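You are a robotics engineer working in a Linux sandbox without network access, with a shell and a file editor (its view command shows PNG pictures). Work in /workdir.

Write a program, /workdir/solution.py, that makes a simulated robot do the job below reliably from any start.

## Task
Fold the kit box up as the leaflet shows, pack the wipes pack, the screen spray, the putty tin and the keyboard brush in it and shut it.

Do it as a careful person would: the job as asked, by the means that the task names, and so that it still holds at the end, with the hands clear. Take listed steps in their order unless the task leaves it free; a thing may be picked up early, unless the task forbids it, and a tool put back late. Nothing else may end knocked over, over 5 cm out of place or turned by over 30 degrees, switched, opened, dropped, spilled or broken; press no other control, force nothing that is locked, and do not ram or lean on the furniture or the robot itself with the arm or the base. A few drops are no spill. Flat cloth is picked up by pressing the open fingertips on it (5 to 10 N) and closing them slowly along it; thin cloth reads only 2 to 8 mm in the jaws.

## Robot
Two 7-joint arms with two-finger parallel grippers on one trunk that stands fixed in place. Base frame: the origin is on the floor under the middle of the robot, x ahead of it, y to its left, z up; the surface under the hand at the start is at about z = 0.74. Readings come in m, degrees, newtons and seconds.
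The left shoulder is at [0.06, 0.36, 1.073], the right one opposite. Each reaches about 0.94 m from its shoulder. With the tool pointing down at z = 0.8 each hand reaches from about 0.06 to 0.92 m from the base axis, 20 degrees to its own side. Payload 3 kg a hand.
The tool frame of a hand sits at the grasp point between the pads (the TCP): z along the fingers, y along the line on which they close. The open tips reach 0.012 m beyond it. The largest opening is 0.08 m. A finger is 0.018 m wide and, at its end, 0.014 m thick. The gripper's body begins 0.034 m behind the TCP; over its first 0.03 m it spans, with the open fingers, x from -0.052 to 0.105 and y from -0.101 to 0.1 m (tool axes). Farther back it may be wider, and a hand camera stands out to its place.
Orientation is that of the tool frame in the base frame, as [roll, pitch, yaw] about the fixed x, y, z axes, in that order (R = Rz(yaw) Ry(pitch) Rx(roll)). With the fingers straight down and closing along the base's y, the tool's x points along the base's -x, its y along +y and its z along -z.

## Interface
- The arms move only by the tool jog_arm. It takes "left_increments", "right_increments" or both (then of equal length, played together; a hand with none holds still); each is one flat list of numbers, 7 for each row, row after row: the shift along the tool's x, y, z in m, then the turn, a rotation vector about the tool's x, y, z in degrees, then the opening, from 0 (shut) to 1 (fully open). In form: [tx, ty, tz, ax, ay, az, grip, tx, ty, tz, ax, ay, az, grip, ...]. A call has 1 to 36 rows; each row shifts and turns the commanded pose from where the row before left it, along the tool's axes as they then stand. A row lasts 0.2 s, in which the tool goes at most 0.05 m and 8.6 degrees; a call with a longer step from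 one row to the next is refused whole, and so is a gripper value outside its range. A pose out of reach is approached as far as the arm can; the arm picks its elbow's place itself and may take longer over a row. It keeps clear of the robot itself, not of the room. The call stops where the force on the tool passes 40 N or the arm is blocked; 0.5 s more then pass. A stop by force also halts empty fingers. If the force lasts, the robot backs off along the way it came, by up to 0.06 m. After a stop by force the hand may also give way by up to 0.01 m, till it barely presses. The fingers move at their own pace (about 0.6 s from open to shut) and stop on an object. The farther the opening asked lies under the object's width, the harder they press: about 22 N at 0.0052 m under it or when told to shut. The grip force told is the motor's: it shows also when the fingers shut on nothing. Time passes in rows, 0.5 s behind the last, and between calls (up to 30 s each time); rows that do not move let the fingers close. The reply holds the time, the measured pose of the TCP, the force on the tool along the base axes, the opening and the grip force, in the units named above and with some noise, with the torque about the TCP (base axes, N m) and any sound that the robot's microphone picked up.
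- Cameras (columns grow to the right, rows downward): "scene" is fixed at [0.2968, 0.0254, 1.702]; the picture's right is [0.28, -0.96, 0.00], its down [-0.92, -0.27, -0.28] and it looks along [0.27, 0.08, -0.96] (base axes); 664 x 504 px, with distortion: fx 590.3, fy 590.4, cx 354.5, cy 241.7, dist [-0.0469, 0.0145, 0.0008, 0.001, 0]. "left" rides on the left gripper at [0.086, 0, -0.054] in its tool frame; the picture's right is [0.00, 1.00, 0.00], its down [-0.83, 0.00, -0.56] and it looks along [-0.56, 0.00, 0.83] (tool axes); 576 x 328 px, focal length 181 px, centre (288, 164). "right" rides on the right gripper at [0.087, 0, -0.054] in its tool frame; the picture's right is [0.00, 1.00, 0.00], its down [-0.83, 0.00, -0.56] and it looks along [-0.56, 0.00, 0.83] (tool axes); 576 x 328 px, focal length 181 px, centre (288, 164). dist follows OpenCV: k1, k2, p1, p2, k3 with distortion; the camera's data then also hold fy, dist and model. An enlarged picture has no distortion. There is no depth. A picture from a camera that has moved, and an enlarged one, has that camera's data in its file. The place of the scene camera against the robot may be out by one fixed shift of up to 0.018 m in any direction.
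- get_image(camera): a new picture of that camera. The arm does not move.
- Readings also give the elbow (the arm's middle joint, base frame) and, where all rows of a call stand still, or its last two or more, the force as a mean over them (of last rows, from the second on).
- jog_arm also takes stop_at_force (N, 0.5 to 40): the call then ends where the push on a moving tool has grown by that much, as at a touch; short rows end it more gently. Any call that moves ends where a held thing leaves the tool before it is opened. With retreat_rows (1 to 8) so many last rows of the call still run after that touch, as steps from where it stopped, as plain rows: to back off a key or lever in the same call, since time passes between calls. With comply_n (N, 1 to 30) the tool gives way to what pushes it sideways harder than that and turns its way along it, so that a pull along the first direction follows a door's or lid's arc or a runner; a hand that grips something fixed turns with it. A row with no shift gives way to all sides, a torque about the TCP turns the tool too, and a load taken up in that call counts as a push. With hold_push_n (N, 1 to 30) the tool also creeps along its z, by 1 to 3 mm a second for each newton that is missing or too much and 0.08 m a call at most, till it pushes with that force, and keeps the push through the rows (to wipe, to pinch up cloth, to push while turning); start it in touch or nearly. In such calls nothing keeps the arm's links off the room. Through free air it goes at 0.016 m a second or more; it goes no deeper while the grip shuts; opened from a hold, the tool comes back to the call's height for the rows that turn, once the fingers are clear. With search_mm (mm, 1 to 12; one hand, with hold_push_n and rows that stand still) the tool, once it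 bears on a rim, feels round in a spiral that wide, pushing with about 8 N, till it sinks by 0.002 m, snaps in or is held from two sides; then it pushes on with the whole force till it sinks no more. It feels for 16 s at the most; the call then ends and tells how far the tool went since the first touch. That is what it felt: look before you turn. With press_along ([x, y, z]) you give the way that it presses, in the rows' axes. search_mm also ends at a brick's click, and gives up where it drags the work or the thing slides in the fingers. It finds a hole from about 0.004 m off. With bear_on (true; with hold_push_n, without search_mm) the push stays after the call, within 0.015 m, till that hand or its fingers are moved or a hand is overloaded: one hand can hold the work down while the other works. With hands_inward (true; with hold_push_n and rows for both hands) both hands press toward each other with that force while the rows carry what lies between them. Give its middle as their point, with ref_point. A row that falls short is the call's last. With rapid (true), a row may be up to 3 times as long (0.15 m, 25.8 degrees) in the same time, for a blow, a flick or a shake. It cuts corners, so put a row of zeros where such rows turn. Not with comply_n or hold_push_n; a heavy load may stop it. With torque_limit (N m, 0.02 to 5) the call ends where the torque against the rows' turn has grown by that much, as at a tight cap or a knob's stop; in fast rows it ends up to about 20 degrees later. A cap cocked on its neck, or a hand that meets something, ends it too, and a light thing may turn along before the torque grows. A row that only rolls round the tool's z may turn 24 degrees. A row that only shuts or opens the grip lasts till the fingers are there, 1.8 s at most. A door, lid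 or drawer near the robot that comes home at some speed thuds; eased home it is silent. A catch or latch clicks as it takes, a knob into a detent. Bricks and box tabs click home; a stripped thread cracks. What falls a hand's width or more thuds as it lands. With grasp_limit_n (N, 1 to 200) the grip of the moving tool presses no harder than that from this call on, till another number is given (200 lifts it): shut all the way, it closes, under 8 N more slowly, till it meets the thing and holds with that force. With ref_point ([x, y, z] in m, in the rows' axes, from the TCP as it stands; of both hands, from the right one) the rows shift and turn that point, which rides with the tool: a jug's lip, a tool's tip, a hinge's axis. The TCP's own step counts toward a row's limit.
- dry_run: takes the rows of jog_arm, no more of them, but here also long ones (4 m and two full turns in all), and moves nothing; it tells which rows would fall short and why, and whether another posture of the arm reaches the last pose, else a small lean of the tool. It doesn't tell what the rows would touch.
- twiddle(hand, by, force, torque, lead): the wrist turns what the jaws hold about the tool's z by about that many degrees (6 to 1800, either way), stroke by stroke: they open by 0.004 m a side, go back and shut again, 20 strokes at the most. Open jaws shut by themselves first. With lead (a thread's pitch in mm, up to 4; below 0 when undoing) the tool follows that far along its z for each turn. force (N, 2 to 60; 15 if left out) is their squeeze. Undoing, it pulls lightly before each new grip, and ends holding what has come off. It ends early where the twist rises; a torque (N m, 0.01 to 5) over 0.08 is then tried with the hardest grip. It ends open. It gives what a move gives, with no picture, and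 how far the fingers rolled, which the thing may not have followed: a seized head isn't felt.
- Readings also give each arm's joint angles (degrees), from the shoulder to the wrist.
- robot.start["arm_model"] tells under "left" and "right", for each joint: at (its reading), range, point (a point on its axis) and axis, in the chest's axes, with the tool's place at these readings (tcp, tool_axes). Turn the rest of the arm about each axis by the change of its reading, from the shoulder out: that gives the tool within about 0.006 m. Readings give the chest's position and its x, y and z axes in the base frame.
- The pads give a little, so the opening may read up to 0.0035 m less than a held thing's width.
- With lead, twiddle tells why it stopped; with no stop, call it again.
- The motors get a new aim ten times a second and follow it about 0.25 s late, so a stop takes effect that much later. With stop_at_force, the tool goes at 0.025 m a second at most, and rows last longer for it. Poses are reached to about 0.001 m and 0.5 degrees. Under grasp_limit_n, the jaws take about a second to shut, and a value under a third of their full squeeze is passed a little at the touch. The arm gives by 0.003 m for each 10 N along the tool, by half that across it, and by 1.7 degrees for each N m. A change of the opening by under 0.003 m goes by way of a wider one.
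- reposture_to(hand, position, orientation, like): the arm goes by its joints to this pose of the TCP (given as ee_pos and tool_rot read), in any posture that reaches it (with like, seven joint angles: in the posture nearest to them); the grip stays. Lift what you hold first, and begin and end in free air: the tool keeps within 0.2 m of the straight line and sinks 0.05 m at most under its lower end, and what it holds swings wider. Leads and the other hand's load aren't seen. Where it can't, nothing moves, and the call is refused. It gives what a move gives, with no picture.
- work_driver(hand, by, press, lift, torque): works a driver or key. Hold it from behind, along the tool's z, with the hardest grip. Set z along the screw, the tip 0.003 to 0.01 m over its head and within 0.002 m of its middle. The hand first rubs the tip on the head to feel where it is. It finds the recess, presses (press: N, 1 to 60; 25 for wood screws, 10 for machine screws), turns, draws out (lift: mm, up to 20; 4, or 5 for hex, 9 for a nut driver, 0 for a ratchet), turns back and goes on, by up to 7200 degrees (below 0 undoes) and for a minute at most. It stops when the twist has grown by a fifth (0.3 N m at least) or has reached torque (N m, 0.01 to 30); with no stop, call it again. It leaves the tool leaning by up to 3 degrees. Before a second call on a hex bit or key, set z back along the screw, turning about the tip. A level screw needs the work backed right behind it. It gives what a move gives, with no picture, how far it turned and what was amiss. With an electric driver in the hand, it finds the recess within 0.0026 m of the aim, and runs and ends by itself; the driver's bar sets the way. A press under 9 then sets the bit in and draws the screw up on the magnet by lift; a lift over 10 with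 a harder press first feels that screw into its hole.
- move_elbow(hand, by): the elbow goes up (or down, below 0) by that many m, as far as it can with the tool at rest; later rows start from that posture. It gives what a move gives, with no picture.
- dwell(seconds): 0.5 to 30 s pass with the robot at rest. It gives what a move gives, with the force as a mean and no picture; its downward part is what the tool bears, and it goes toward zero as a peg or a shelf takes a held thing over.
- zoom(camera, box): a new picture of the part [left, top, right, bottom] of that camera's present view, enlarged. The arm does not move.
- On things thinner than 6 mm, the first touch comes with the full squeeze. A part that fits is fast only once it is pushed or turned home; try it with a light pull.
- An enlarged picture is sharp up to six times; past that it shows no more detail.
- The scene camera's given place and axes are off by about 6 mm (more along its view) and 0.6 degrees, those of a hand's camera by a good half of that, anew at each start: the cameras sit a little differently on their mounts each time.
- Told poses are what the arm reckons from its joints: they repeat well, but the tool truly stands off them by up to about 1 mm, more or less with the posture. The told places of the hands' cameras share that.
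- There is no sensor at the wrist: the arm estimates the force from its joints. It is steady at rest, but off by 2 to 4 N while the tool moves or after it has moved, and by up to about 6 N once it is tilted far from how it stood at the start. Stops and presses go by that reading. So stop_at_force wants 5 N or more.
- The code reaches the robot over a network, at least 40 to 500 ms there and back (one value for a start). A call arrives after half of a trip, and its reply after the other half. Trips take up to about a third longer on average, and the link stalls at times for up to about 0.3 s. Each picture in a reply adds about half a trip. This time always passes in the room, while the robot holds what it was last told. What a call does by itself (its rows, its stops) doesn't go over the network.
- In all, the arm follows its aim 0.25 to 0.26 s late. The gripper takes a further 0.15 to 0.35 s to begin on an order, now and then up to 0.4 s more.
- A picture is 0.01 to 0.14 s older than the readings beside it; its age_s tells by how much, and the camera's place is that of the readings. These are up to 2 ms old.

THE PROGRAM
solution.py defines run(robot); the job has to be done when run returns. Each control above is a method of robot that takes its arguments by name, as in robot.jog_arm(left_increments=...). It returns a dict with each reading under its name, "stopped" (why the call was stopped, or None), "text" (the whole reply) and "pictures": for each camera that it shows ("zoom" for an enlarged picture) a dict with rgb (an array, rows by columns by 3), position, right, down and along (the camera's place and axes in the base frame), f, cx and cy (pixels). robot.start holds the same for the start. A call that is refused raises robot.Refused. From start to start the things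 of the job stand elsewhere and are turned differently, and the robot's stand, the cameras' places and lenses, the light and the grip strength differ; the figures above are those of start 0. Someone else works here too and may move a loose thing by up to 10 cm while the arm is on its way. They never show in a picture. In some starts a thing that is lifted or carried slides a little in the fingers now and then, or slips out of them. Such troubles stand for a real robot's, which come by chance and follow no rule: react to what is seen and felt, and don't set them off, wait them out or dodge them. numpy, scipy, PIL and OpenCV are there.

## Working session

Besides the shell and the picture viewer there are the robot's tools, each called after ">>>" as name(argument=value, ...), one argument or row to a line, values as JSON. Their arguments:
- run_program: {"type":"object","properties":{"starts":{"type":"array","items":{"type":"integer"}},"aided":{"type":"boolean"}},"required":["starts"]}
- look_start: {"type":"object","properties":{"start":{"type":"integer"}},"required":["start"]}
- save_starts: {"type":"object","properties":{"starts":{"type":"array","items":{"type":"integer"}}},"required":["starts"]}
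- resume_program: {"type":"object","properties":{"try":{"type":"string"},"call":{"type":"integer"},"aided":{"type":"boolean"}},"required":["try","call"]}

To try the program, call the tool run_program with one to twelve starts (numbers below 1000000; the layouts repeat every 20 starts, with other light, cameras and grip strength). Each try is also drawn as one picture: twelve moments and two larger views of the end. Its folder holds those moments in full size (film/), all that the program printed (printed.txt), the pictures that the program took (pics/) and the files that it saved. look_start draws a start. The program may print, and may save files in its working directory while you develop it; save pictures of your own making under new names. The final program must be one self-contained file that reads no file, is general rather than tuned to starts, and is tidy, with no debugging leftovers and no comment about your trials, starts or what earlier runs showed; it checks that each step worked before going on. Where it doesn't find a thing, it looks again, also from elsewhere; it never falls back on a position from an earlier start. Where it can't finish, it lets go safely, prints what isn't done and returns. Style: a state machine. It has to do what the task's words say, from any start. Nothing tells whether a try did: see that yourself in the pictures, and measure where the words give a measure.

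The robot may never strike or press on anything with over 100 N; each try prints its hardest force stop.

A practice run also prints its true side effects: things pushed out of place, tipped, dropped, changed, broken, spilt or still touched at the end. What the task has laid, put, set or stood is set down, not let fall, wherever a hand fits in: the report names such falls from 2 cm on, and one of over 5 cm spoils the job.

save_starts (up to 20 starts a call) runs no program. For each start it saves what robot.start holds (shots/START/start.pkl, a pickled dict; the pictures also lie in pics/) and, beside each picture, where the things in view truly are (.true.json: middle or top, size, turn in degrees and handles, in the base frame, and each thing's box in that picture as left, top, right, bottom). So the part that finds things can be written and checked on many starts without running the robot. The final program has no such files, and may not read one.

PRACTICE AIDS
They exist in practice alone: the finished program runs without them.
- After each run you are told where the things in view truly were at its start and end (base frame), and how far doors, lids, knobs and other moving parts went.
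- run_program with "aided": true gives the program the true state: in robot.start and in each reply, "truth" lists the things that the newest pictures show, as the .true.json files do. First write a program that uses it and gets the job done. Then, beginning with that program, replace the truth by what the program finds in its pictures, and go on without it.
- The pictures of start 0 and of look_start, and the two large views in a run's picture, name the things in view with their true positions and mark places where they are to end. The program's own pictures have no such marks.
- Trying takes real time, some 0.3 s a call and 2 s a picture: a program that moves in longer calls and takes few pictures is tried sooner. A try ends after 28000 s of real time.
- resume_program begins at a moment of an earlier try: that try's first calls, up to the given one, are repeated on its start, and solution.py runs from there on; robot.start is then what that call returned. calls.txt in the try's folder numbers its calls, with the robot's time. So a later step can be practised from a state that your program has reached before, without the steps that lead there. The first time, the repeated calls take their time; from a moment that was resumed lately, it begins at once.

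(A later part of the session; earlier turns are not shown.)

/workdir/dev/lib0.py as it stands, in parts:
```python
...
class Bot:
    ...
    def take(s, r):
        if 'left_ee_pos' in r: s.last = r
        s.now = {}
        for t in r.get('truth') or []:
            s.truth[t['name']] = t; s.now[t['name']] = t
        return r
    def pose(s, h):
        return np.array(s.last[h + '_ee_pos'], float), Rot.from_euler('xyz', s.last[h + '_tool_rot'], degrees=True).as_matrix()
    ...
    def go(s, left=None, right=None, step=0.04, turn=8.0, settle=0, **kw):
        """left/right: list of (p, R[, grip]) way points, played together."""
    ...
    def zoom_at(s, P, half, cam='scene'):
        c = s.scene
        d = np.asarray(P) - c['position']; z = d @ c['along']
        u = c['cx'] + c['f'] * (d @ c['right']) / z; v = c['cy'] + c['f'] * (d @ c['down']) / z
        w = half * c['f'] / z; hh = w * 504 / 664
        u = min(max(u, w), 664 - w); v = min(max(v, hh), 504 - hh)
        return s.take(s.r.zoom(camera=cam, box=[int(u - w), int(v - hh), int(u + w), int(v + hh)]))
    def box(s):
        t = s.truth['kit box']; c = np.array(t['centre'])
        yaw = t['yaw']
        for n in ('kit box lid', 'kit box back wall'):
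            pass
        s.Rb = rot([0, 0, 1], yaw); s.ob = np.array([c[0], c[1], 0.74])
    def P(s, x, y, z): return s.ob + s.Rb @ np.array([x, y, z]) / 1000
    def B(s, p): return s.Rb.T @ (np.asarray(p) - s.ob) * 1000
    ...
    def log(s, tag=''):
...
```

>>> run_program(
  starts=[1],
  aided=true,
)

```text
start 1: the program ran to its end; ended at 34 s after 19 calls; force stops 0; side effects: kit box is still touched; picture: runs/007_start1/film.png
truly, at the start (base frame, m): kit box middle [0.563, 0.041, 0.741], turned -6.0 degrees; wipes pack middle [0.794, 0.116, 0.75], turned 81.0 degrees; kit box inside top [0.563, 0.043, 0.743], turned -6.0 degrees; screen spray middle [0.781, 0.29, 0.75], turned 24.0 degrees; putty tin middle [0.743, -0.104, 0.75], turned -140.0 degrees; keyboard brush middle [0.803, -0.006, 0.749], turned -148.0 degrees; kit box inner wall middle [0.546, -0.122, 0.741], turned to 0.0 degrees (shut 90.0, open 0.0); kit box wall top middle [0.549, -0.095, 0.741], turned to -0.0 degrees (shut 90.0, open 0.0); kit box front wall middle [0.552, -0.067, 0.741], turned to -0.0 degrees (shut 90.0, open 0.0); kit box left front ear middle [0.449, -0.057, 0.741], turned to -0.0 degrees (shut 90.0, open 0.0); kit box lid middle [0.586, 0.252, 0.741], turned to 0.0 degrees (shut 90.0, open 0.0); kit box lid flap middle [0.596, 0.351, 0.741], turned to 0.0 degrees (shut 90.0, open 0.0); kit box right front ear middle [0.655, -0.079, 0.741], turned to -0.0 degrees (shut 90.0, open 0.0); kit box right lid wing middle [0.679, 0.246, 0.741], turned to 0.0 degrees (shut 90.0, open 0.0); kit box left lid wing middle [0.493, 0.265, 0.741], turned to 0.0 degrees (shut 90.0, open 0.0); kit box back wall middle [0.575, 0.149, 0.741], turned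 to -0.0 degrees (shut 90.0, open 0.0)
truly, at the end (base frame, m): kit box middle [0.563, 0.041, 0.741], turned -7.0 degrees; wipes pack middle [0.794, 0.116, 0.75], turned 81.0 degrees; kit box inside top [0.563, 0.042, 0.743], turned -7.0 degrees; screen spray middle [0.781, 0.29, 0.75], turned 24.0 degrees; putty tin middle [0.743, -0.104, 0.75], turned -140.0 degrees; keyboard brush middle [0.803, -0.006, 0.749], turned -148.0 degrees; kit box back wall middle [0.576, 0.149, 0.742], turned to 0.3 degrees (shut 90.0, open 0.0); kit box right front ear middle [0.652, -0.081, 0.742], turned to -0.0 degrees (shut 90.0, open 0.0); kit box right side middle [0.666, 0.028, 0.742], turned to 0.1 degrees (shut 90.0, open 0.0); kit box right back ear middle [0.679, 0.135, 0.742], turned to 0.1 degrees (shut 90.0, open 0.0); kit box left back ear middle [0.473, 0.161, 0.742], turned to 0.1 degrees (shut 90.0, open 0.0); kit box left side middle [0.46, 0.053, 0.742], turned to 0.1 degrees (shut 90.0, open 0.0); kit box lid middle [0.589, 0.251, 0.742], turned to -0.3 degrees (shut 90.0, open 0.0); kit box right lid wing middle [0.682, 0.243, 0.742], turned to -0.0 degrees (shut 90.0, open 0.0); kit box left lid wing middle [0.496, 0.266, 0.742], turned to -0.0 degrees (shut 90.0, open 0.0); kit box front wall middle [0.549, -0.067, 0.742], turned to -0.0 degrees (shut 90.0, open 0.0)
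truly, parts that move: kit box inner wall turns from 90 (shut) to 0 (open) degrees: 0 at the start, 0 to 0 on the way, -0 at the end; kit box wall top turns from 90 (shut) to 0 (open) degrees: -0 at the start, -0 to -0 on the way, -0 at the end; kit box front wall turns from 90 (shut) to 0 (open) degrees: -0 at the start, -0 to -0 on the way, -0 at the end; kit box left front ear turns from 90 (shut) to 0 (open) degrees: -0 at the start, -0 to -0 on the way, -0 at the end; kit box lid turns from 90 (shut) to 0 (open) degrees: 0 at the start, -0.4 to 0 on the way, -0.3 at the end; kit box lid flap turns from 90 (shut) to 0 (open) degrees: 0 at the start, 0 to 0 on the way, 0 at the end; kit box right front ear turns from 90 (shut) to 0 (open) degrees: -0 at the start, -0 to -0 on the way, -0 at the end; kit box right lid wing turns from 90 (shut) to 0 (open) degrees: 0 at the start, 0 to 0 on the way, -0 at the end
ready t=5 | L [ 0.4 70.1 21.3] F[ 1.7 -1.1  0.2] w80 | R [145.  -60.1  14.3] F[ 0.3 -0.3  0.8] w0 |  box[0. 0. 1.] yaw-6 tilt0
R up t=14 | L [ 1.1 69.8 17.4] F[-5.4 -0.1 28.5] w80 | R [140.  -60.1  12.8] F[-1.5  0.2  1.3] w0 |  box[1.  0.1 1. ] yaw-6 tilt0
press t=16 | L [ 0.6 69.4 17.4] F[-6.4 -0.1 29.3] w80 | R [134.5 -62.   13.6] F[10.5 -1.2  1.1] w0 | rs=2 box[-1.  -0.1  1. ] yaw-7 tilt0
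lift t=17 | L [ 0.6 69.7 17.2] F[-7.1  0.9 27.7] w80 | R [134.1 -62.6  15.2] F[12.1 -3.1  0.2] w0 | rs=3 box[-1.  -0.1  1. ] yaw-7 tilt0
lift t=18 | L [ 0.6 69.7 17.2] F[-7.1  0.9 27.7] w80 | R [133.6 -62.3  17.1] F[11.6 -2.3 -0.8] w0 | rs=6 box[-1.  -0.1  1. ] yaw-7 tilt0
lift t=20 | L [ 0.6 69.7 17.2] F[-7.6  0.6 27.8] w80 | R [133.5 -62.4  19.3] F[11.1 -2.2 -1.1] w0 | rs=8 box[-2.  -0.2  1. ] yaw-7 tilt0
lift t=21 | L [ 0.6 69.6 17.2] F[-7.7  0.4 27. ] w80 | R [132.9 -62.   21.4] F[11.5 -2.5 -1.1] w0 | rs=10 box[-2.  -0.2  1. ] yaw-7 tilt0
lift t=22 | L [ 0.5 69.6 17.2] F[-7.6  0.4 26.9] w80 | R [132.3 -61.8  23.6] F[10.6 -1.5 -1. ] w0 | rs=12 box[-2.  -0.2  1. ] yaw-7 tilt0
lift t=24 | L [ 0.5 69.5 17.2] F[-7.6 -0.1 26.7] w80 | R [131.6 -61.8  25.2] F[11.6 -1.2 -1. ] w0 | rs=13 box[-2.  -0.2  1. ] yaw-7 tilt0
lift t=25 | L [ 0.7 69.6 17.2] F[-7.  -0.1 27.4] w80 | R [128.5 -60.   26.9] F[1.3 0.  0.7] w0 |  box[-2.  -0.2  1. ] yaw-7 tilt0
away t=28 | L [ 1.2 69.4 17.6] F[-5.3 -0.2 26.4] w80 | R [160.1 -59.6  60.1] F[ 0.3 -0.3 -0.3] w0 |  box[-1.  -0.1  1. ] yaw-7 tilt0
dwell t=34 | L [ 1.4 69.4 17.6] F[-4.9 -0.6 26.5] w80 | R [160.1 -59.5  60.1] F[ 0.4 -0.4 -0.2] w0 |  box[0. 0. 1.] yaw-7 tilt0
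```

```bash
cd /workdir; cat > dev/e2.py <<'EOF'
def cs(a): return math.cos(math.radians(a)), math.sin(math.radians(a))
def run(robot):
    b = Bot(robot); b.scene = robot.start['pictures']['scene']; b.box()
    RL = b.F([0, -math.sin(0.6), -math.cos(0.6)], x=[0, 1, 0])
    RR = b.F([0, 0, -1], x=[-1, 0, 0])
    RR = b.F([0, 0, -1], x=[-1, 0, 0])
    Y = -65
    b.go(left=[(b.P(0, 120, 200), RL, 1), (b.P(-25, 75, 21), RL, 1)], right=[(b.P(150, Y, 200), RR, 0), (b.P(145, Y, 15), RR, 0)], settle=2)
    b.zoom_at(b.P(100, -20, 0), 0.08); b.log('ready')
    b.go(left=(b.P(-25, 75, 5), RL), step=0.001, stop_at_force=5)
    b.go(left=[(None, None)] * 8, hold_push_n=28, bear_on=True, press_along=list(RL.T @ [0, 0, -1]))
    b.go(right=(b.P(145, Y, 5), RR), step=0.001, stop_at_force=5)
    z = b.B(b.pose('right')[0])[2] + 0.3
    b.go(right=(b.P(140, Y, z), RR), settle=2); b.log('R up')
    F = 12
    b.go(right=[(None, None)] * 8, hold_push_n=F, press_along=[1, 0, 0]); b.log('press')
    ang = lambda: b.now['kit box right side']['now']
    for k in range(8):
        p = b.cmd['right'][0]
        b.go(right=(p + [0, 0, 0.004], RR), step=0.001, hold_push_n=F, press_along=[1, 0, 0]); b.log('lift')
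        if ang() > 35 or (k > 2 and ang() < 3): break
    def at(a, r=44):
        c, s_ = cs(a)
        # lower front corner of the finger on the outer face
        return b.P(78.8 + r * c + 1.5 * s_ + 8.5, Y, 1.5 + r * s_ - 1.5 * c + 12)
    p = b.B(b.cmd['right'][0])
    for x in (118, 110, 100, 89):
        b.go(right=(b.P(x, Y, p[2]), RR), step=0.002, settle=2); b.log(f'push {x}')
    b.go(right=(b.P(135, Y, p[2]), RR), step=0.005, settle=2); b.log('back')
    b.take(robot.dwell(seconds=10)); b.log('dwell')
    b.go(right=(b.P(135, Y, 25), RR), step=0.005, settle=2)
    b.go(right=(b.P(110, Y, 40), RR), step=0.005, settle=2); b.log('again')
    for top in (120, 150):
        for a in range(90, top + 1, 15):
            b.go(right=(at(a, 38), RR), step=0.004, settle=2); b.log(f'arc {a}')
        b.zoom_at(b.P(100, -20, 0), 0.1)
        b.go(right=[(at(a, 38), RR) for a in range(top, 89, -15)] + [(b.P(130, Y, 45), RR)], step=0.005, settle=2); b.log('back')
        b.take(robot.dwell(seconds=5)); b.log('dwell')
        b.take(robot.dwell(seconds=25)); b.log('dwell')
EOF
cat dev/lib0.py dev/e2.py > solution.py
```

```text
(no output)
```

>>> run_program(
  starts=[1],
  aided=true,
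)

```text
start 1: the program ran to its end; ended at 140 s after 35 calls; force stops 0; side effects: kit box is still touched; picture: runs/008_start1/film.png
truly, at the start (base frame, m): kit box middle [0.563, 0.041, 0.741], turned -6.0 degrees; wipes pack middle [0.794, 0.116, 0.75], turned 81.0 degrees; kit box inside top [0.563, 0.043, 0.743], turned -6.0 degrees; screen spray middle [0.781, 0.29, 0.75], turned 24.0 degrees; putty tin middle [0.743, -0.104, 0.75], turned -140.0 degrees; keyboard brush middle [0.803, -0.006, 0.749], turned -148.0 degrees; kit box inner wall middle [0.546, -0.122, 0.741], turned to 0.0 degrees (shut 90.0, open 0.0); kit box wall top middle [0.549, -0.095, 0.741], turned to -0.0 degrees (shut 90.0, open 0.0); kit box front wall middle [0.552, -0.067, 0.741], turned to -0.0 degrees (shut 90.0, open 0.0); kit box left front ear middle [0.449, -0.057, 0.741], turned to -0.0 degrees (shut 90.0, open 0.0); kit box lid middle [0.586, 0.252, 0.741], turned to 0.0 degrees (shut 90.0, open 0.0); kit box lid flap middle [0.596, 0.351, 0.741], turned to 0.0 degrees (shut 90.0, open 0.0); kit box right front ear middle [0.655, -0.079, 0.741], turned to -0.0 degrees (shut 90.0, open 0.0); kit box right lid wing middle [0.679, 0.246, 0.741], turned to 0.0 degrees (shut 90.0, open 0.0); kit box left lid wing middle [0.493, 0.265, 0.741], turned to 0.0 degrees (shut 90.0, open 0.0); kit box back wall middle [0.575, 0.149, 0.741], turned to -0.0 degrees (shut 90.0, open 0.0)
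truly, at the end (base frame, m): kit box middle [0.564, 0.041, 0.741], turned -7.0 degrees; wipes pack middle [0.794, 0.116, 0.75], turned 81.0 degrees; kit box inside top [0.564, 0.042, 0.743], turned -7.0 degrees; screen spray middle [0.781, 0.29, 0.75], turned 24.0 degrees; putty tin middle [0.743, -0.104, 0.75], turned -140.0 degrees; keyboard brush middle [0.803, -0.006, 0.749], turned -148.0 degrees; kit box back wall middle [0.576, 0.149, 0.742], turned to 0.3 degrees (shut 90.0, open 0.0); kit box right front ear middle [0.654, -0.08, 0.742], turned to -0.0 degrees (shut 90.0, open 0.0); kit box right side middle [0.667, 0.029, 0.742], turned to 0.1 degrees (shut 90.0, open 0.0); kit box left back ear middle [0.474, 0.16, 0.742], turned to 0.3 degrees (shut 90.0, open 0.0); kit box left side middle [0.461, 0.052, 0.742], turned to 0.3 degrees (shut 90.0, open 0.0); kit box right back ear middle [0.679, 0.136, 0.742], turned to 0.1 degrees (shut 90.0, open 0.0); kit box lid middle [0.588, 0.251, 0.742], turned to -0.3 degrees (shut 90.0, open 0.0); kit box front wall middle [0.552, -0.068, 0.742], turned to -0.0 degrees (shut 90.0, open 0.0); kit box wall top middle [0.549, -0.095, 0.742], turned to -0.0 degrees (shut 90.0, open 0.0); kit box left lid wing middle [0.496, 0.265, 0.742], turned to 0.0 degrees (shut 90.0, open 0.0)
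truly, parts that move: kit box inner wall turns from 90 (shut) to 0 (open) degrees: 0 at the start, 0 to 0 on the way, -0 at the end; kit box wall top turns from 90 (shut) to 0 (open) degrees: -0 at the start, -0 to -0 on the way, -0 at the end; kit box front wall turns from 90 (shut) to 0 (open) degrees: -0 at the start, -0 to -0 on the way, -0 at the end; kit box left front ear turns from 90 (shut) to 0 (open) degrees: -0 at the start, -0 to -0 on the way, -0 at the end; kit box lid turns from 90 (shut) to 0 (open) degrees: 0 at the start, -0.3 to 0 on the way, -0.3 at the end; kit box lid flap turns from 90 (shut) to 0 (open) degrees: 0 at the start, 0 to 0 on the way, 0 at the end; kit box right front ear turns from 90 (shut) to 0 (open) degrees: -0 at the start, -0 to -0 on the way, -0 at the end; kit box right lid wing turns from 90 (shut) to 0 (open) degrees: 0 at the start, 0 to 0 on the way, 0 at the end
] F[ 0.8 -0.7  0.4] w0 |  box[-1.  -0.1  1. ] yaw-7 tilt0
push 89 t=32 | L [-24.2  74.5  17.5] F[-4.6 -0.3 28.3] w80 | R [ 89.2 -64.4  28.6] F[ 1.2 -0.6  0.8] w0 |  box[-1.  -0.1  1. ] yaw-7 tilt0
back t=35 | L [-24.1  74.5  17.5] F[-4.2 -1.  28.2] w80 | R [134.6 -64.8  28.3] F[ 0.5  1.2 -0.1] w0 |  box[-1.  -0.1  1. ] yaw-7 tilt0
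dwell t=46 | L [-23.9  74.5  17.5] F[-4.3 -0.6 28.3] w80 | R [134.7 -64.7  28.4] F[0.4 0.8 0.4] w0 |  box[0. 0. 1.] yaw-7 tilt0
again t=50 | L [-23.8  74.4  17.5] F[-4.  -0.  28.6] w80 | R [109.7 -65.   39.9] F[ 0.8 -1.1  0.2] w0 |  box[0. 0. 1.] yaw-7 tilt0
arc 90 t=52 | L [-23.8  74.4  17.5] F[-4.2  0.1 28.3] w80 | R [ 88.8 -65.3  51.3] F[-0.2 -0.8  0.5] w0 |  box[0. 0. 1.] yaw-7 tilt0
arc 105 t=54 | L [-23.6  74.8  17.4] F[-4.2 -0.4 28. ] w80 | R [ 78.8 -64.7  50.7] F[ 1.1 -1.   1.1] w0 |  box[0. 0. 1.] yaw-7 tilt0
arc 120 t=56 | L [-23.6  74.8  17.4] F[-3.8 -0.8 27.8] w80 | R [ 69.8 -65.3  46.9] F[ 0.6 -0.6  1.5] w0 |  box[0. 0. 1.] yaw-7 tilt0
back t=60 | L [-23.6  74.8  17.4] F[-3.7 -1.1 28.3] w80 | R [130.  -65.2  44.8] F[ 0.3 -0.7 -0.8] w0 |  box[0. 0. 1.] yaw-7 tilt0
dwell t=66 | L [-23.5  74.9  17.4] F[-3.7 -1.  28.1] w80 | R [130.  -65.2  44.9] F[ 0.3 -0.6 -0.5] w0 |  box[ 0.1 -1.   1. ] yaw-7 tilt0
dwell t=92 | L [-23.2  74.9  17.4] F[-3.2 -1.2 27.7] w80 | R [130.  -65.2  44.9] F[ 0.1 -0.2 -0.2] w0 |  box[ 1.1 -0.9  1. ] yaw-7 tilt0
arc 90 t=96 | L [-23.1  74.9  17.4] F[-3.  -1.3 28. ] w80 | R [ 89.2 -65.1  51.7] F[-0.1  0.2  0. ] w0 |  box[ 1.1 -0.9  1. ] yaw-7 tilt0
arc 105 t=98 | L [-23.1  74.9  17.5] F[-2.6 -0.8 28.1] w80 | R [ 79.9 -64.5  50.7] F[-0.2  0.4  0.5] w0 |  box[ 1.1 -0.9  1. ] yaw-7 tilt0
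arc 120 t=99 | L [-23.1  74.9  17.5] F[-2.6 -1.4 27.8] w80 | R [ 70.2 -65.3  47.9] F[ 0.6  0.8 -0.2] w0 |  box[ 1.1 -0.9  1. ] yaw-7 tilt0
arc 135 t=101 | L [-23.1  74.9  17.5] F[-2.3 -1.1 28. ] w80 | R [ 62.3 -64.8  41.7] F[ 0.5 -0.4 -0.2] w0 |  box[ 1.1 -0.9  1. ] yaw-7 tilt0
arc 150 t=103 | L [-23.1  74.9  17.5] F[-2.5 -1.1 27.8] w80 | R [ 55.7 -64.8  34.5] F[ 0.7 -0.1  0.4] w0 |  box[ 1.1 -0.9  1. ] yaw-7 tilt0
back t=108 | L [-23.2  75.   17.6] F[-2.3 -1.7 28.9] w80 | R [130.6 -65.   45.3] F[ 0.1 -0.1  1.1] w0 |  box[ 1.1 -0.9  1. ] yaw-7 tilt0
dwell t=114 | L [-23.2  75.   17.6] F[-2.3 -1.7 28.7] w80 | R [130.6 -65.   45.4] F[ 0.1 -0.1  0.7] w0 |  box[ 1.1 -0.9  1. ] yaw-7 tilt0
dwell t=140 | L [-23.   75.   17.6] F[-1.8 -1.6 28.5] w80 | R [130.6 -65.   45.4] F[ 0.8 -0.6  0.7] w0 |  box[1.  0.1 1. ] yaw-7 tilt0
```

```bash
cd /workdir; head -14 runs/008_start1/printed.txt | cut -c1-200; cat runs/008_start1/calls.txt | head -12
```

```text
ready t=5 | L [-24.8  75.2  21.3] F[ 1.9 -1.3  0.1] w80 | R [144.7 -65.2  14.6] F[ 0.6 -0.2  0.9] w0 |  box[0. 0. 1.] yaw-6 tilt0
R up t=14 | L [-24.3  74.9  17.5] F[-4.3 -1.  27.9] w80 | R [139.5 -64.8  12.7] F[-1.2  0.2  1.4] w0 |  box[1.  0.1 1. ] yaw-6 tilt0
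press t=16 | L [-24.6  74.5  17.5] F[-4.7 -0.2 28.6] w80 | R [134.3 -67.7  12.9] F[10.4 -3.4  1.3] w0 | rs=1 box[-1.  -0.1  1. ] yaw-7 tilt0
lift t=18 | L [-24.7  74.5  17.5] F[-5.7  0.9 26.5] w80 | R [133.7 -68.2  16.5] F[12.  -3.1 -1.2] w0 | rs=5 box[-1.  -0.1  1. ] yaw-7 tilt0
lift t=19 | L [-24.8  74.5  17.5] F[-7.1  0.9 29.1] w80 | R [132.7 -68.1  20.5] F[11.5 -3.3 -0.9] w0 | rs=9 box[-2.  -0.2  1. ] yaw-7 tilt0
lift t=21 | L [-24.8  74.4  17.5] F[-7.5  0.6 29. ] w80 | R [131.7 -67.5  24.8] F[10.6 -2.7 -1.3] w0 | rs=12 box[-1.9 -1.2  1. ] yaw-7 tilt0
lift t=23 | L [-24.7  74.5  17.5] F[-6.   0.8 28.1] w80 | R [124.8 -64.5  28.6] F[0.4 0.4 0.1] w0 |  box[-1.9 -1.2  1. ] yaw-7 tilt0
push 118 t=25 | L [-24.5  74.4  17.5] F[-5.2  0.3 28.2] w80 | R [117.9 -65.2  28.7] F[1.4 0.2 0.7] w0 |  box[-1.  -0.1  1. ] yaw-7 tilt0
push 110 t=27 | L [-24.3  74.5  17.5] F[-4.8  0.1 28.7] w80 | R [109.9 -65.2  28.1] F[ 1.2 -1.5  1.2] w0 |  box[-1.  -0.1  1. ] yaw-7 tilt0
push 100 t=29 | L [-24.3  74.5  17.5] F[-4.6 -0.1 28. ] w80 | R [ 99.9 -64.9  28.6] F[ 0.8 -0.7  0.4] w0 |  box[-1.  -0.1  1. ] yaw-7 tilt0
push 89 t=32 | L [-24.2  74.5  17.5] F[-4.6 -0.3 28.3] w80 | R [ 89.2 -64.4  28.6] F[ 1.2 -0.6  0.8] w0 |  box[-1.  -0.1  1. ] yaw-7 tilt0
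back t=35 | L [-24.1  74.5  17.5] F[-4.2 -1.  28.2] w80 | R [134.6 -64.8  28.3] F[ 0.5  1.2 -0.1] w0 |  box[-1.  -0.1  1. ] yaw-7 tilt0
dwell t=46 | L [-23.9  74.5  17.5] F[-4.3 -0.6 28.3] w80 | R [134.7 -64.7  28.4] F[0.4 0.8 0.4] w0 |  box[0. 0. 1.] yaw-7 tilt0
again t=50 | L [-23.8  74.4  17.5] F[-4.  -0.  28.6] w80 | R [109.7 -65.   39.9] F[ 0.8 -1.1  0.2] w0 |  box[0. 0. 1.] yaw-7 tilt0
1 4.7 s jog_arm
2 5.1 s zoom
3 7.4 s jog_arm
4 9.9 s jog_arm
5 12.1 s jog_arm
6 13.5 s jog_arm
7 16.0 s jog_arm
8 17.6 s jog_arm
9 19.3 s jog_arm
10 20.9 s jog_arm
11 22.6 s jog_arm
12 24.7 s jog_arm
```

```bash
cd /workdir; cat >> dev/lib0.py <<'EOF'
def cs(a): return math.cos(math.radians(a)), math.sin(math.radians(a))
EOF
cat > dev/e3.py <<'EOF'
def run(robot):
    b = Bot(robot); b.scene = robot.start['pictures']['scene']; b.box()
    b.zoom_at(b.P(0, 0, 0), 0.14)
    RL = b.F([0, 0, -1], x=[-1, 0, 0]); RR = b.F([0, 0, -1], x=[1, 0, 0])
    b.go(right=[(b.P(100, -150, 200), b.F([0, 0, -1], x=[0, -1, 0]), 0), (b.P(145, -10, 150), RR, 0)], left=[(b.P(-100, 200, 200), RL, 0), (b.P(-145, 10, 150), RL, 0)])
    r = b.go(left=(b.P(-143, 10, 15), RL), right=(b.P(143, -10, 15), RR), settle=2); b.log('ready'); print(r['left_joint angles'], r['right_joint angles'])
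    b.zoom_at(b.P(0, 0, 0), 0.2)
    b.go(left=(b.P(-143, 10, 5), RL), step=0.001, stop_at_force=5)
    b.go(right=(b.P(143, -10, 5), RR), step=0.001, stop_at_force=5)
    zl = b.B(b.pose('left')[0])[2] + 0.3; zr = b.B(b.pose('right')[0])[2] + 0.3
    def both(x, dz, beta=0):
        c, s_ = cs(beta)
        return dict(left=(b.P(-x, 10, zl + dz), b.F([s_, 0, -c], x=[-1, 0, 0])), right=(b.P(x, -10, zr + dz), b.F([-s_, 0, -c], x=[1, 0, 0])))
    def path(pts): 
        w = [both(*p) for p in pts]
        return dict(left=[k['left'] for k in w], right=[k['right'] for k in w])
    b.go(**both(139, 0), settle=2); b.log('near')
    b.go(**both(135, 0), step=0.001, settle=2); b.log('135')
    b.go(**both(133, 0), step=0.001, settle=2); b.log('133')
    for a in (5, 10, 15, 20, 30):
        c, s_ = cs(a)
        b.go(**both(133 - 49.5 * (1 - c), 49.5 * s_ * 0.9), step=0.002, settle=2); b.log(f'a{a}')
    if b.now['kit box right side']['now'] < 10: return
    for x, z, be in ((118, 26, 0), (108, 28, 5), (98, 28, 10), (92, 28, 15)):
        b.go(**both(x, z, be), step=0.003, settle=2); b.log(f'x{x}')
    b.zoom_at(b.P(0, 0, 0), 0.2)
    b.go(**both(140, 28, 15), step=0.003, settle=2); b.log('back')
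    b.take(robot.dwell(seconds=10)); b.log('dwell')
EOF
cat dev/lib0.py dev/e3.py > solution.py
```

```text
(no output)
```

>>> run_program(
  starts=[1],
  aided=true,
)

```text
start 1: the program ran to its end; ended at 27 s after 14 calls; force stops 0; side effects: kit box right side is still touched; kit box left side is still touched; picture: runs/009_start1/film.png
truly, at the start (base frame, m): kit box middle [0.563, 0.041, 0.741], turned -6.0 degrees; wipes pack middle [0.794, 0.116, 0.75], turned 81.0 degrees; kit box inside top [0.563, 0.043, 0.743], turned -6.0 degrees; screen spray middle [0.781, 0.29, 0.75], turned 24.0 degrees; putty tin middle [0.743, -0.104, 0.75], turned -140.0 degrees; keyboard brush middle [0.803, -0.006, 0.749], turned -148.0 degrees; kit box inner wall middle [0.546, -0.122, 0.741], turned to 0.0 degrees (shut 90.0, open 0.0); kit box wall top middle [0.549, -0.095, 0.741], turned to -0.0 degrees (shut 90.0, open 0.0); kit box front wall middle [0.552, -0.067, 0.741], turned to -0.0 degrees (shut 90.0, open 0.0); kit box left front ear middle [0.449, -0.057, 0.741], turned to -0.0 degrees (shut 90.0, open 0.0); kit box lid middle [0.586, 0.252, 0.741], turned to 0.0 degrees (shut 90.0, open 0.0); kit box lid flap middle [0.596, 0.351, 0.741], turned to 0.0 degrees (shut 90.0, open 0.0); kit box right front ear middle [0.655, -0.079, 0.741], turned to -0.0 degrees (shut 90.0, open 0.0); kit box right lid wing middle [0.679, 0.246, 0.741], turned to 0.0 degrees (shut 90.0, open 0.0); kit box left lid wing middle [0.493, 0.265, 0.741], turned to 0.0 degrees (shut 90.0, open 0.0); kit box back wall middle [0.575, 0.149, 0.741], turned to -0.0 degrees (shut 90.0, open 0.0)
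truly, at the end (base frame, m): kit box middle [0.564, 0.04, 0.764], turned -7.0 degrees; wipes pack middle [0.794, 0.116, 0.75], turned 81.0 degrees; kit box inside top [0.564, 0.042, 0.765], turned -7.0 degrees; screen spray middle [0.781, 0.29, 0.75], turned 24.0 degrees; putty tin middle [0.743, -0.104, 0.75], turned -140.0 degrees; keyboard brush middle [0.803, -0.006, 0.749], turned -148.0 degrees; kit box left side middle [0.461, 0.053, 0.761], turned to 0.0 degrees (shut 90.0, open 0.0); kit box right side middle [0.666, 0.027, 0.767], turned to 0.0 degrees (shut 90.0, open 0.0); kit box left back ear middle [0.474, 0.16, 0.761], turned to 0.0 degrees (shut 90.0, open 0.0); kit box right front ear middle [0.652, -0.082, 0.767], turned to -0.0 degrees (shut 90.0, open 0.0); kit box right back ear middle [0.68, 0.134, 0.767], turned to -0.0 degrees (shut 90.0, open 0.0); kit box left front ear middle [0.447, -0.056, 0.761], turned to 0.0 degrees (shut 90.0, open 0.0); kit box front wall middle [0.55, -0.068, 0.764], turned to -0.0 degrees (shut 90.0, open 0.0); kit box back wall middle [0.577, 0.148, 0.763], turned to -1.4 degrees (shut 90.0, open 0.0); kit box wall top middle [0.546, -0.096, 0.764], turned to -0.0 degrees (shut 90.0, open 0.0); kit box inner wall middle [0.543, -0.123, 0.764], turned to -0.0 degrees (shut 90.0, open 0.0)
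truly, parts that move: kit box inner wall turns from 90 (shut) to 0 (open) degrees: 0 at the start, 0 to 0 on the way, -0 at the end; kit box wall top turns from 90 (shut) to 0 (open) degrees: -0 at the start, -0 to -0 on the way, -0 at the end; kit box front wall turns from 90 (shut) to 0 (open) degrees: -0 at the start, -0 to -0 on the way, -0 at the end; kit box left front ear turns from 90 (shut) to 0 (open) degrees: -0 at the start, -0 to -0 on the way, 0 at the end; kit box lid turns from 90 (shut) to 0 (open) degrees: 0 at the start, 0 to 0 on the way, 0 at the end; kit box lid flap turns from 90 (shut) to 0 (open) degrees: 0 at the start, 0 to 0 on the way, 0 at the end; kit box right front ear turns from 90 (shut) to 0 (open) degrees: -0 at the start, -0 to -0 on the way, -0 at the end; kit box right lid wing turns from 90 (shut) to 0 (open) degrees: 0 at the start, 0 to 0 on the way, 0 at the end
ready t=8 | L [-143.    10.5   15.1] F[-0.4 -0.4 -0.6] w0 | R [142.7 -10.1  14.8] F[ 0.  -0.3  0.3] w0 |  box[0. 0. 1.] yaw-6 tilt0
[26.7, 27.0, 9.1, 140.5, -17.4, 13.6, 46.0] [15.0, 63.7, 22.2, 69.8, -26.0, 51.4, -131.7]
near t=14 | L [-139.    10.2   12.3] F[-1.2 -2.3 -0.3] w0 | R [138.6 -10.   12.3] F[-0.6 -0.2  1.4] w0 |  box[0. 0. 1.] yaw-6 tilt0
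135 t=16 | L [-136.     9.8   12.3] F[-4.9 -1.2  1. ] w0 | R [137.2 -10.8  12.7] F[4.1 0.3 0.7] w0 |  box[1.  0.1 2. ] yaw-6 tilt0
133 t=18 | L [-136.    10.1   12.3] F[-8.8 -0.2  2.7] w0 | R [136.6 -11.2  14.2] F[ 9.9 -0.4  0.2] w0 |  box[0. 0. 3.] yaw-6 tilt0
a5 t=19 | L [-136.1   10.6   14.9] F[-10.1  -0.5  -0.9] w0 | R [136.8 -11.3  17.6] F[ 9.  -0.8  0.3] w0 | bw=-1 box[0. 0. 5.] yaw-7 tilt1
a10 t=21 | L [-136.5   10.6   17.7] F[-11.3  -0.5  -0.9] w0 | R [136.2 -11.8  21. ] F[ 9.9 -0.3 -0.6] w0 | bw=-1 box[0. 0. 9.] yaw-7 tilt1
a15 t=23 | L [-136.     9.7   21.4] F[-13.    0.2  -0.7] w0 | R [136.3 -12.3  26.2] F[11.8 -0.1  0. ] w0 | bw=-1 box[ 0.1 -1.  13. ] yaw-7 tilt1
a20 t=24 | L [-135.6   10.4   25.1] F[-15.1  -0.8  -1.6] w0 | R [136.8 -12.2  29.8] F[14.6 -0.7  0.3] w0 | bw=-1 box[ 1.   0.1 17. ] yaw-7 tilt1
a30 t=26 | L [-135.3   10.7   31.1] F[-21.5   1.   -0.5] w0 | R [136.5 -14.   38.6] F[21.8 -2.7  1.2] w0 | bw=-1 box[ 1.1 -0.9 24. ] yaw-7 tilt2
```

```bash
cd /workdir; cat > dev/e2.py <<'EOF'
def run(robot):
    b = Bot(robot); b.scene = robot.start['pictures']['scene']; b.box()
    RH = b.F([0, math.sin(0.6), -math.cos(0.6)], x=[0, 1, 0])
    RH = b.F([0, math.sin(0.5), -math.cos(0.5)], x=[0, -1, 0])
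    Y = 65
    def toe(x, z, beta):
        c, s_ = cs(beta)
        R = b.F([s_, 0, -c], x=[1, 0, 0])
        return (b.P(-x, Y, z) - R @ [0.0088, 0, 0.012], R)
    b.go(right=[(b.P(0, -120, 200), RH, 1), (b.P(25, -70, 21), RH, 1)], left=[(b.P(-150, 150, 200), b.F([0, 0, -1], x=[0, 1, 0]), 0), (*toe(135, 100, 0), 0)], settle=2)
    r = b.go(left=toe(135, 3, 0)); print(r['left_joint angles'], r['right_joint angles'])
    b.zoom_at(b.P(-100, 20, 0), 0.08); b.log('ready')
    b.go(right=(b.P(25, -70, 5), RH), step=0.001, stop_at_force=5)
    b.go(right=[(None, None)] * 8, hold_push_n=25, bear_on=True, press_along=list(RH.T @ [0, 0, -1]))
    b.go(left=toe(135, -5, 0), step=0.001, stop_at_force=5)
    z = b.B(b.pose('left')[0])[2] - 12 + 0.2
    b.go(left=toe(130, z, 0), settle=2); b.log('up')
    b.go(left=toe(122, z, 0), step=0.002, settle=2); b.log('press')
    ang = lambda: b.now['kit box left side']['now']
    for a, be in ((4, 10), (8, 20), (12, 30), (16, 35), (22, 40), (30, 40)):
        c, s_ = cs(a)
        b.go(left=toe(122 - 49.5 * (1 - c) - be * 0.05, z + 49.5 * s_ * 0.95, be), step=0.002, turn=3, settle=2); b.log(f'a{a}')
    if ang() < 15: return
    b.go(left=toe(150, 22, 40), step=0.005, settle=2); b.log('back')
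    b.go(left=toe(135, 13, 40), step=0.005, settle=2); b.log('low')
    if ang() < 15: return
    def at(a, r=35):
        c, s_ = cs(a)
        return toe(78.8 + r * c + 1.5 * s_, max(13, 1.5 + r * s_ - 1.5 * c), 40)
    for top in (60, 90, 120, 150):
        for a in range(30, top + 1, 15):
            b.go(left=at(a), step=0.004, settle=2)
            if a > top - 31: b.log(f'arc {a}')
        b.go(left=[at(a) for a in range(top, 29, -15)] + [toe(135, 13, 40)], step=0.005, settle=2); b.log('back')
        b.take(robot.dwell(seconds=20)); b.log('dwell')
EOF
cat dev/lib0.py dev/e2.py > solution.py
```

```text
(no output)
```

>>> run_program(
  starts=[1],
  aided=true,
)

```text
start 1: the program ran to its end; ended at 30 s after 14 calls; force stops 0; side effects: kit box is still touched; kit box right side is still touched; picture: runs/010_start1/film.png
truly, at the start (base frame, m): kit box middle [0.563, 0.041, 0.741], turned -6.0 degrees; wipes pack middle [0.794, 0.116, 0.75], turned 81.0 degrees; kit box inside top [0.563, 0.043, 0.743], turned -6.0 degrees; screen spray middle [0.781, 0.29, 0.75], turned 24.0 degrees; putty tin middle [0.743, -0.104, 0.75], turned -140.0 degrees; keyboard brush middle [0.803, -0.006, 0.749], turned -148.0 degrees; kit box inner wall middle [0.546, -0.122, 0.741], turned to 0.0 degrees (shut 90.0, open 0.0); kit box wall top middle [0.549, -0.095, 0.741], turned to -0.0 degrees (shut 90.0, open 0.0); kit box front wall middle [0.552, -0.067, 0.741], turned to -0.0 degrees (shut 90.0, open 0.0); kit box left front ear middle [0.449, -0.057, 0.741], turned to -0.0 degrees (shut 90.0, open 0.0); kit box lid middle [0.586, 0.252, 0.741], turned to 0.0 degrees (shut 90.0, open 0.0); kit box lid flap middle [0.596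, 0.351, 0.741], turned to 0.0 degrees (shut 90.0, open 0.0); kit box right front ear middle [0.655, -0.079, 0.741], turned to -0.0 degrees (shut 90.0, open 0.0); kit box right lid wing middle [0.679, 0.246, 0.741], turned to 0.0 degrees (shut 90.0, open 0.0); kit box left lid wing middle [0.493, 0.265, 0.741], turned to 0.0 degrees (shut 90.0, open 0.0); kit box back wall middle [0.575, 0.149, 0.741], turned to -0.0 degrees (shut 90.0, open 0.0)
truly, at the end (base frame, m): kit box middle [0.568, 0.042, 0.741], turned -7.0 degrees; wipes pack middle [0.794, 0.116, 0.75], turned 81.0 degrees; kit box inside top [0.568, 0.043, 0.743], turned -7.0 degrees; screen spray middle [0.781, 0.29, 0.75], turned 24.0 degrees; putty tin middle [0.743, -0.104, 0.75], turned -140.0 degrees; keyboard brush middle [0.803, -0.006, 0.749], turned -148.0 degrees; kit box front wall middle [0.554, -0.066, 0.741], turned to 0.0 degrees (shut 90.0, open 0.0); kit box left back ear middle [0.478, 0.162, 0.742], turned to 0.0 degrees (shut 90.0, open 0.0); kit box left side middle [0.465, 0.054, 0.742], turned to 0.2 degrees (shut 90.0, open 0.0); kit box wall top middle [0.551, -0.094, 0.742], turned to -0.0 degrees (shut 90.0, open 0.0); kit box right front ear middle [0.657, -0.08, 0.742], turned to 0.0 degrees (shut 90.0, open 0.0); kit box inner wall middle [0.548, -0.121, 0.742], turned to -0.0 degrees (shut 90.0, open 0.0); kit box right side middle [0.671, 0.029, 0.742], turned to 0.0 degrees (shut 90.0, open 0.0); kit box left front ear middle [0.452, -0.055, 0.742], turned to 0.0 degrees (shut 90.0, open 0.0); kit box back wall middle [0.581, 0.149, 0.741], turned to 0.0 degrees (shut 90.0, open 0.0); kit box left lid wing middle [0.502, 0.267, 0.742], turned to -0.0 degrees (shut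 90.0, open 0.0)
truly, parts that move: kit box inner wall turns from 90 (shut) to 0 (open) degrees: 0 at the start, 0 to 0 on the way, -0 at the end; kit box wall top turns from 90 (shut) to 0 (open) degrees: -0 at the start, -0 to -0 on the way, -0 at the end; kit box front wall turns from 90 (shut) to 0 (open) degrees: -0 at the start, -0 to -0 on the way, 0 at the end; kit box left front ear turns from 90 (shut) to 0 (open) degrees: -0 at the start, -0 to -0 on the way, 0 at the end; kit box lid turns from 90 (shut) to 0 (open) degrees: 0 at the start, 0 to 0 on the way, 0 at the end; kit box lid flap turns from 90 (shut) to 0 (open) degrees: 0 at the start, 0 to 0 on the way, 0 at the end; kit box right front ear turns from 90 (shut) to 0 (open) degrees: -0 at the start, -0 to -0 on the way, 0 at the end; kit box right lid wing turns from 90 (shut) to 0 (open) degrees: 0 at the start, 0 to 0 on the way, 0 at the end
[27.7, 24.3, 3.6, 145.9, -8.7, 10.3, -146.3] [14.2, 40.9, 18.6, 115.4, 52.6, 15.0, -107.3]
ready t=8 | L [-143.3   65.2   15.6] F[-0.7 -0.2  2.1] w0 | R [ 25.2 -69.9  20.8] F[ 0.   0.5 -0.6] w80 |  box[0. 0. 1.] yaw-6 tilt0
up t=16 | L [-138.9   65.2   12.7] F[-0.1 -0.6  1. ] w0 | R [ 25.9 -70.2  17.5] F[-7.6 -2.7 24.7] w80 |  box[1.  0.1 1. ] yaw-6 tilt0
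press t=18 | L [-133.6   65.7   12.2] F[-8.4  0.9  2.5] w0 | R [ 27.3 -70.   17.5] F[-2.4 -1.  24.1] w80 |  box[2.  0.2 1. ] yaw-6 tilt0
a4 t=20 | L [-134.1   66.    13.7] F[-7.2  0.7  0.7] w0 | R [ 28.1 -70.1  17.5] F[-1.  -0.8 23.6] w80 | ls=3 box[3.9 1.4 1. ] yaw-7 tilt0
a8 t=22 | L [-134.4   65.8   14.8] F[-5.6  0.7 -1.5] w0 | R [ 28.6 -70.1  17.5] F[-0.5  0.  25.3] w80 | ls=5 box[4.9 1.5 1. ] yaw-7 tilt0
a12 t=24 | L [-132.7   65.5   15.9] F[-0.4 -1.3 -0.7] w0 | R [ 28.8 -70.2  17.3] F[-0.   0.2 25.9] w80 |  box[4.9 1.5 1. ] yaw-7 tilt0
a16 t=26 | L [-132.5   65.4   17. ] F[-0.1 -1.8 -0.5] w0 | R [ 28.8 -70.2  17.3] F[-0.1 -0.1 25.7] w80 |  box[4.9 1.5 1. ] yaw-7 tilt0
a22 t=28 | L [-132.    64.5   18.4] F[-1.1 -1.1 -1.9] w0 | R [ 28.8 -70.1  17.3] F[ 0.2 -0.2 25.8] w80 |  box[4.9 1.5 1. ] yaw-7 tilt0
a30 t=30 | L [-128.2   64.2   23.7] F[-1.3 -0.7 -1.7] w0 | R [ 28.8 -70.1  17.3] F[ 0.3 -0.2 25.8] w80 |  box[4.9 1.5 1. ] yaw-7 tilt0
```

```bash
cd /workdir; python3 - <<'EOF'
s=open('dev/e2.py').read()
a=s.index("    b.go(left=toe(122, z, 0)"); e=s.index("    if ang() < 15: return")
s=s[:a]+"""    ang = lambda: b.now['kit box left side']['now']
    pts = [toe(130, z, 0)] * 10
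    for a, be in ((4, 8), (8, 16), (12, 24), (16, 30), (22, 30)):
        c, s_ = cs(a)
        pts.append(toe(130 - 49.5 * (1 - c), z + 49.5 * s_ * 0.9, be))
    b.go(left=pts, step=0.001, turn=3, hold_push_n=16, press_along=[1, 0, 0]); b.log('pry')
"""+s[e:]
s=s.replace("b.P(25, -70,","b.P(15, -70,").replace("hold_push_n=25","hold_push_n=30").replace("Y = 65","Y = 50")
s=s.replace("    b.go(left=toe(150, 22, 40), step=0.005, settle=2); b.log('back')","    b.go(left=toe(112, 18, 40), step=0.002, settle=2); b.log('in')\n    b.go(left=toe(100, 18, 40), step=0.002, settle=2); b.log('in')")
open('dev/e2.py','w').write(s)
EOF
cat dev/lib0.py dev/e2.py > solution.py
```

```text
(no output)
```

>>> run_program(
  starts=[1],
  aided=true,
)

```text
start 1: the program ran to its end; ended at 28 s after 11 calls; force stops 0; side effects: kit box is still touched; picture: runs/011_start1/film.png
truly, at the start (base frame, m): kit box middle [0.563, 0.041, 0.741], turned -6.0 degrees; wipes pack middle [0.794, 0.116, 0.75], turned 81.0 degrees; kit box inside top [0.563, 0.043, 0.743], turned -6.0 degrees; screen spray middle [0.781, 0.29, 0.75], turned 24.0 degrees; putty tin middle [0.743, -0.104, 0.75], turned -140.0 degrees; keyboard brush middle [0.803, -0.006, 0.749], turned -148.0 degrees; kit box inner wall middle [0.546, -0.122, 0.741], turned to 0.0 degrees (shut 90.0, open 0.0); kit box wall top middle [0.549, -0.095, 0.741], turned to -0.0 degrees (shut 90.0, open 0.0); kit box front wall middle [0.552, -0.067, 0.741], turned to -0.0 degrees (shut 90.0, open 0.0); kit box left front ear middle [0.449, -0.057, 0.741], turned to -0.0 degrees (shut 90.0, open 0.0); kit box lid middle [0.586, 0.252, 0.741], turned to 0.0 degrees (shut 90.0, open 0.0); kit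 box lid flap middle [0.596, 0.351, 0.741], turned to 0.0 degrees (shut 90.0, open 0.0); kit box right front ear middle [0.655, -0.079, 0.741], turned to -0.0 degrees (shut 90.0, open 0.0); kit box right lid wing middle [0.679, 0.246, 0.741], turned to 0.0 degrees (shut 90.0, open 0.0); kit box left lid wing middle [0.493, 0.265, 0.741], turned to 0.0 degrees (shut 90.0, open 0.0); kit box back wall middle [0.575, 0.149, 0.741], turned to -0.0 degrees (shut 90.0, open 0.0)
truly, at the end (base frame, m): kit box middle [0.574, 0.039, 0.741], turned -9.0 degrees; wipes pack middle [0.794, 0.116, 0.75], turned 81.0 degrees; kit box inside top [0.574, 0.041, 0.743], turned -9.0 degrees; screen spray middle [0.781, 0.29, 0.75], turned 24.0 degrees; putty tin middle [0.743, -0.104, 0.75], turned -140.0 degrees; keyboard brush middle [0.803, -0.006, 0.749], turned -148.0 degrees; kit box front wall middle [0.557, -0.068, 0.741], turned to 0.1 degrees (shut 90.0, open 0.0); kit box left side middle [0.471, 0.055, 0.743], turned to 3.1 degrees (shut 90.0, open 0.0); kit box wall top middle [0.553, -0.096, 0.742], turned to -0.0 degrees (shut 90.0, open 0.0); kit box left back ear middle [0.488, 0.162, 0.743], turned to 0.0 degrees (shut 90.0, open 0.0); kit box inner wall middle [0.548, -0.123, 0.742], turned to -0.0 degrees (shut 90.0, open 0.0); kit box right front ear middle [0.659, -0.086, 0.742], turned to 0.0 degrees (shut 90.0, open 0.0); kit box right side middle [0.676, 0.023, 0.742], turned to 0.1 degrees (shut 90.0, open 0.0); kit box left front ear middle [0.455, -0.054, 0.743], turned to 0.0 degrees (shut 90.0, open 0.0); kit box back wall middle [0.591, 0.147, 0.741], turned to 0.0 degrees (shut 90.0, open 0.0); kit box left lid wing middle [0.515, 0.266, 0.742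], turned to 0.0 degrees (shut 90.0, open 0.0)
truly, parts that move: kit box inner wall turns from 90 (shut) to 0 (open) degrees: 0 at the start, 0 to 0 on the way, -0 at the end; kit box wall top turns from 90 (shut) to 0 (open) degrees: -0 at the start, -0 to -0 on the way, -0 at the end; kit box front wall turns from 90 (shut) to 0 (open) degrees: -0 at the start, -0 to 0.1 on the way, 0.1 at the end; kit box left front ear turns from 90 (shut) to 0 (open) degrees: -0 at the start, -0 to -0 on the way, 0 at the end; kit box lid turns from 90 (shut) to 0 (open) degrees: 0 at the start, 0 to 0 on the way, 0 at the end; kit box lid flap turns from 90 (shut) to 0 (open) degrees: 0 at the start, 0 to 0 on the way, 0 at the end; kit box right front ear turns from 90 (shut) to 0 (open) degrees: -0 at the start, -0 to -0 on the way, 0 at the end; kit box right lid wing turns from 90 (shut) to 0 (open) degrees: 0 at the start, 0 to 0 on the way, 0 at the end
[28.9, 24.8, 4.1, 144.9, -9.5, 10.4, -144.1] [13.9, 40.3, 19.5, 116.9, 54.2, 13.9, -108.5]
ready t=8 | L [-143.6   50.5   15.5] F[-0.6 -0.9  1.2] w0 | R [ 15.5 -70.7  20.5] F[-0.1  0.6 -0.7] w80 |  box[0. 0. 1.] yaw-6 tilt0
up t=16 | L [-139.    50.3   12.3] F[ 1.2 -0.1  0.1] w0 | R [ 15.8 -70.3  17.4] F[-7.1 -2.6 30.4] w80 |  box[1.  0.1 1. ] yaw-6 tilt0
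pry t=23 | L [-124.5   52.3   24. ] F[-13.5   4.8  -2.9] w0 | R [ 22.5 -71.4  17.4] F[ 6.5 -0.7 30.3] w79 | ls=19 box[11.1 -0.8  1. ] yaw-9 tilt0
   ! ['left hand out of reach, approached as far as the arm can: row 2 (row 2: joint 6 at its end (1 is at the shoulder); short by 0.002 m and 5.0 degrees)']
in t=24 | L [-120.6   48.1   24.4] F[-1.5 -1.2 -1.6] w0 | R [ 22.5 -71.3  17.4] F[ 6.  -0.9 31.4] w79 | ls=3 box[11.1 -0.8  1. ] yaw-9 tilt0
in t=26 | L [-108.5   48.7   24. ] F[-0.9 -0.7 -0.7] w0 | R [ 22.4 -71.4  17.4] F[ 6.2 -0.8 31.1] w79 | ls=3 box[11.1 -0.8  1. ] yaw-9 tilt0
   ! ['left hand out of reach, approached as far as the arm can: row 5 (row 5: joint 6 at its end (1 is at the shoulder); short by 0.005 m and 0.0 degrees)']
low t=28 | L [-126.1   49.1   23.7] F[ 0.9 -0.4 -0.7] w0 | R [ 22.3 -71.3  17.4] F[ 6.4 -1.3 31.5] w79 | ls=3 box[11.1 -0.8  1. ] yaw-9 tilt0
```

```bash
cd /workdir; python3 - <<'EOF'
s=open('dev/e2.py').read()
s=s.replace("((4, 8), (8, 16), (12, 24), (16, 30), (22, 30))","((4, 8), (8, 16), (12, 24), (16, 26), (22, 26), (36, 26))").replace("step=0.001, turn=3, hold_push_n=16","step=0.0015, turn=3, hold_push_n=14").replace("[toe(130, z, 0)] * 10","[toe(130, z, 0)] * 7")
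a=s.index("    b.go(left=toe(112, 18, 40)"); e=s.index("    def at(")
s=s[:a]+"    b.go(left=toe(135, 14, 20), step=0.005, settle=2); b.log('back')\n    if ang() < 15: return\n"+s[e:]
s=s.replace(", 40)",", 20)").replace("range(30, top + 1, 15)","range(45, top + 1, 15)").replace("(60, 90, 120, 150)","(90, 120, 150)").replace("a > top - 31","a > top - 16")
s=s.replace("78.8 + r * c + 1.5 * s_","-b.B(b.now['kit box']['centre'])[0] + 78.8 + r * c + 1.5 * s_").replace("b.P(15, -70,","b.P(25, -70,")
open('dev/e2.py','w').write(s)
EOF
cat dev/lib0.py dev/e2.py > solution.py
```

```text
(no output)
```

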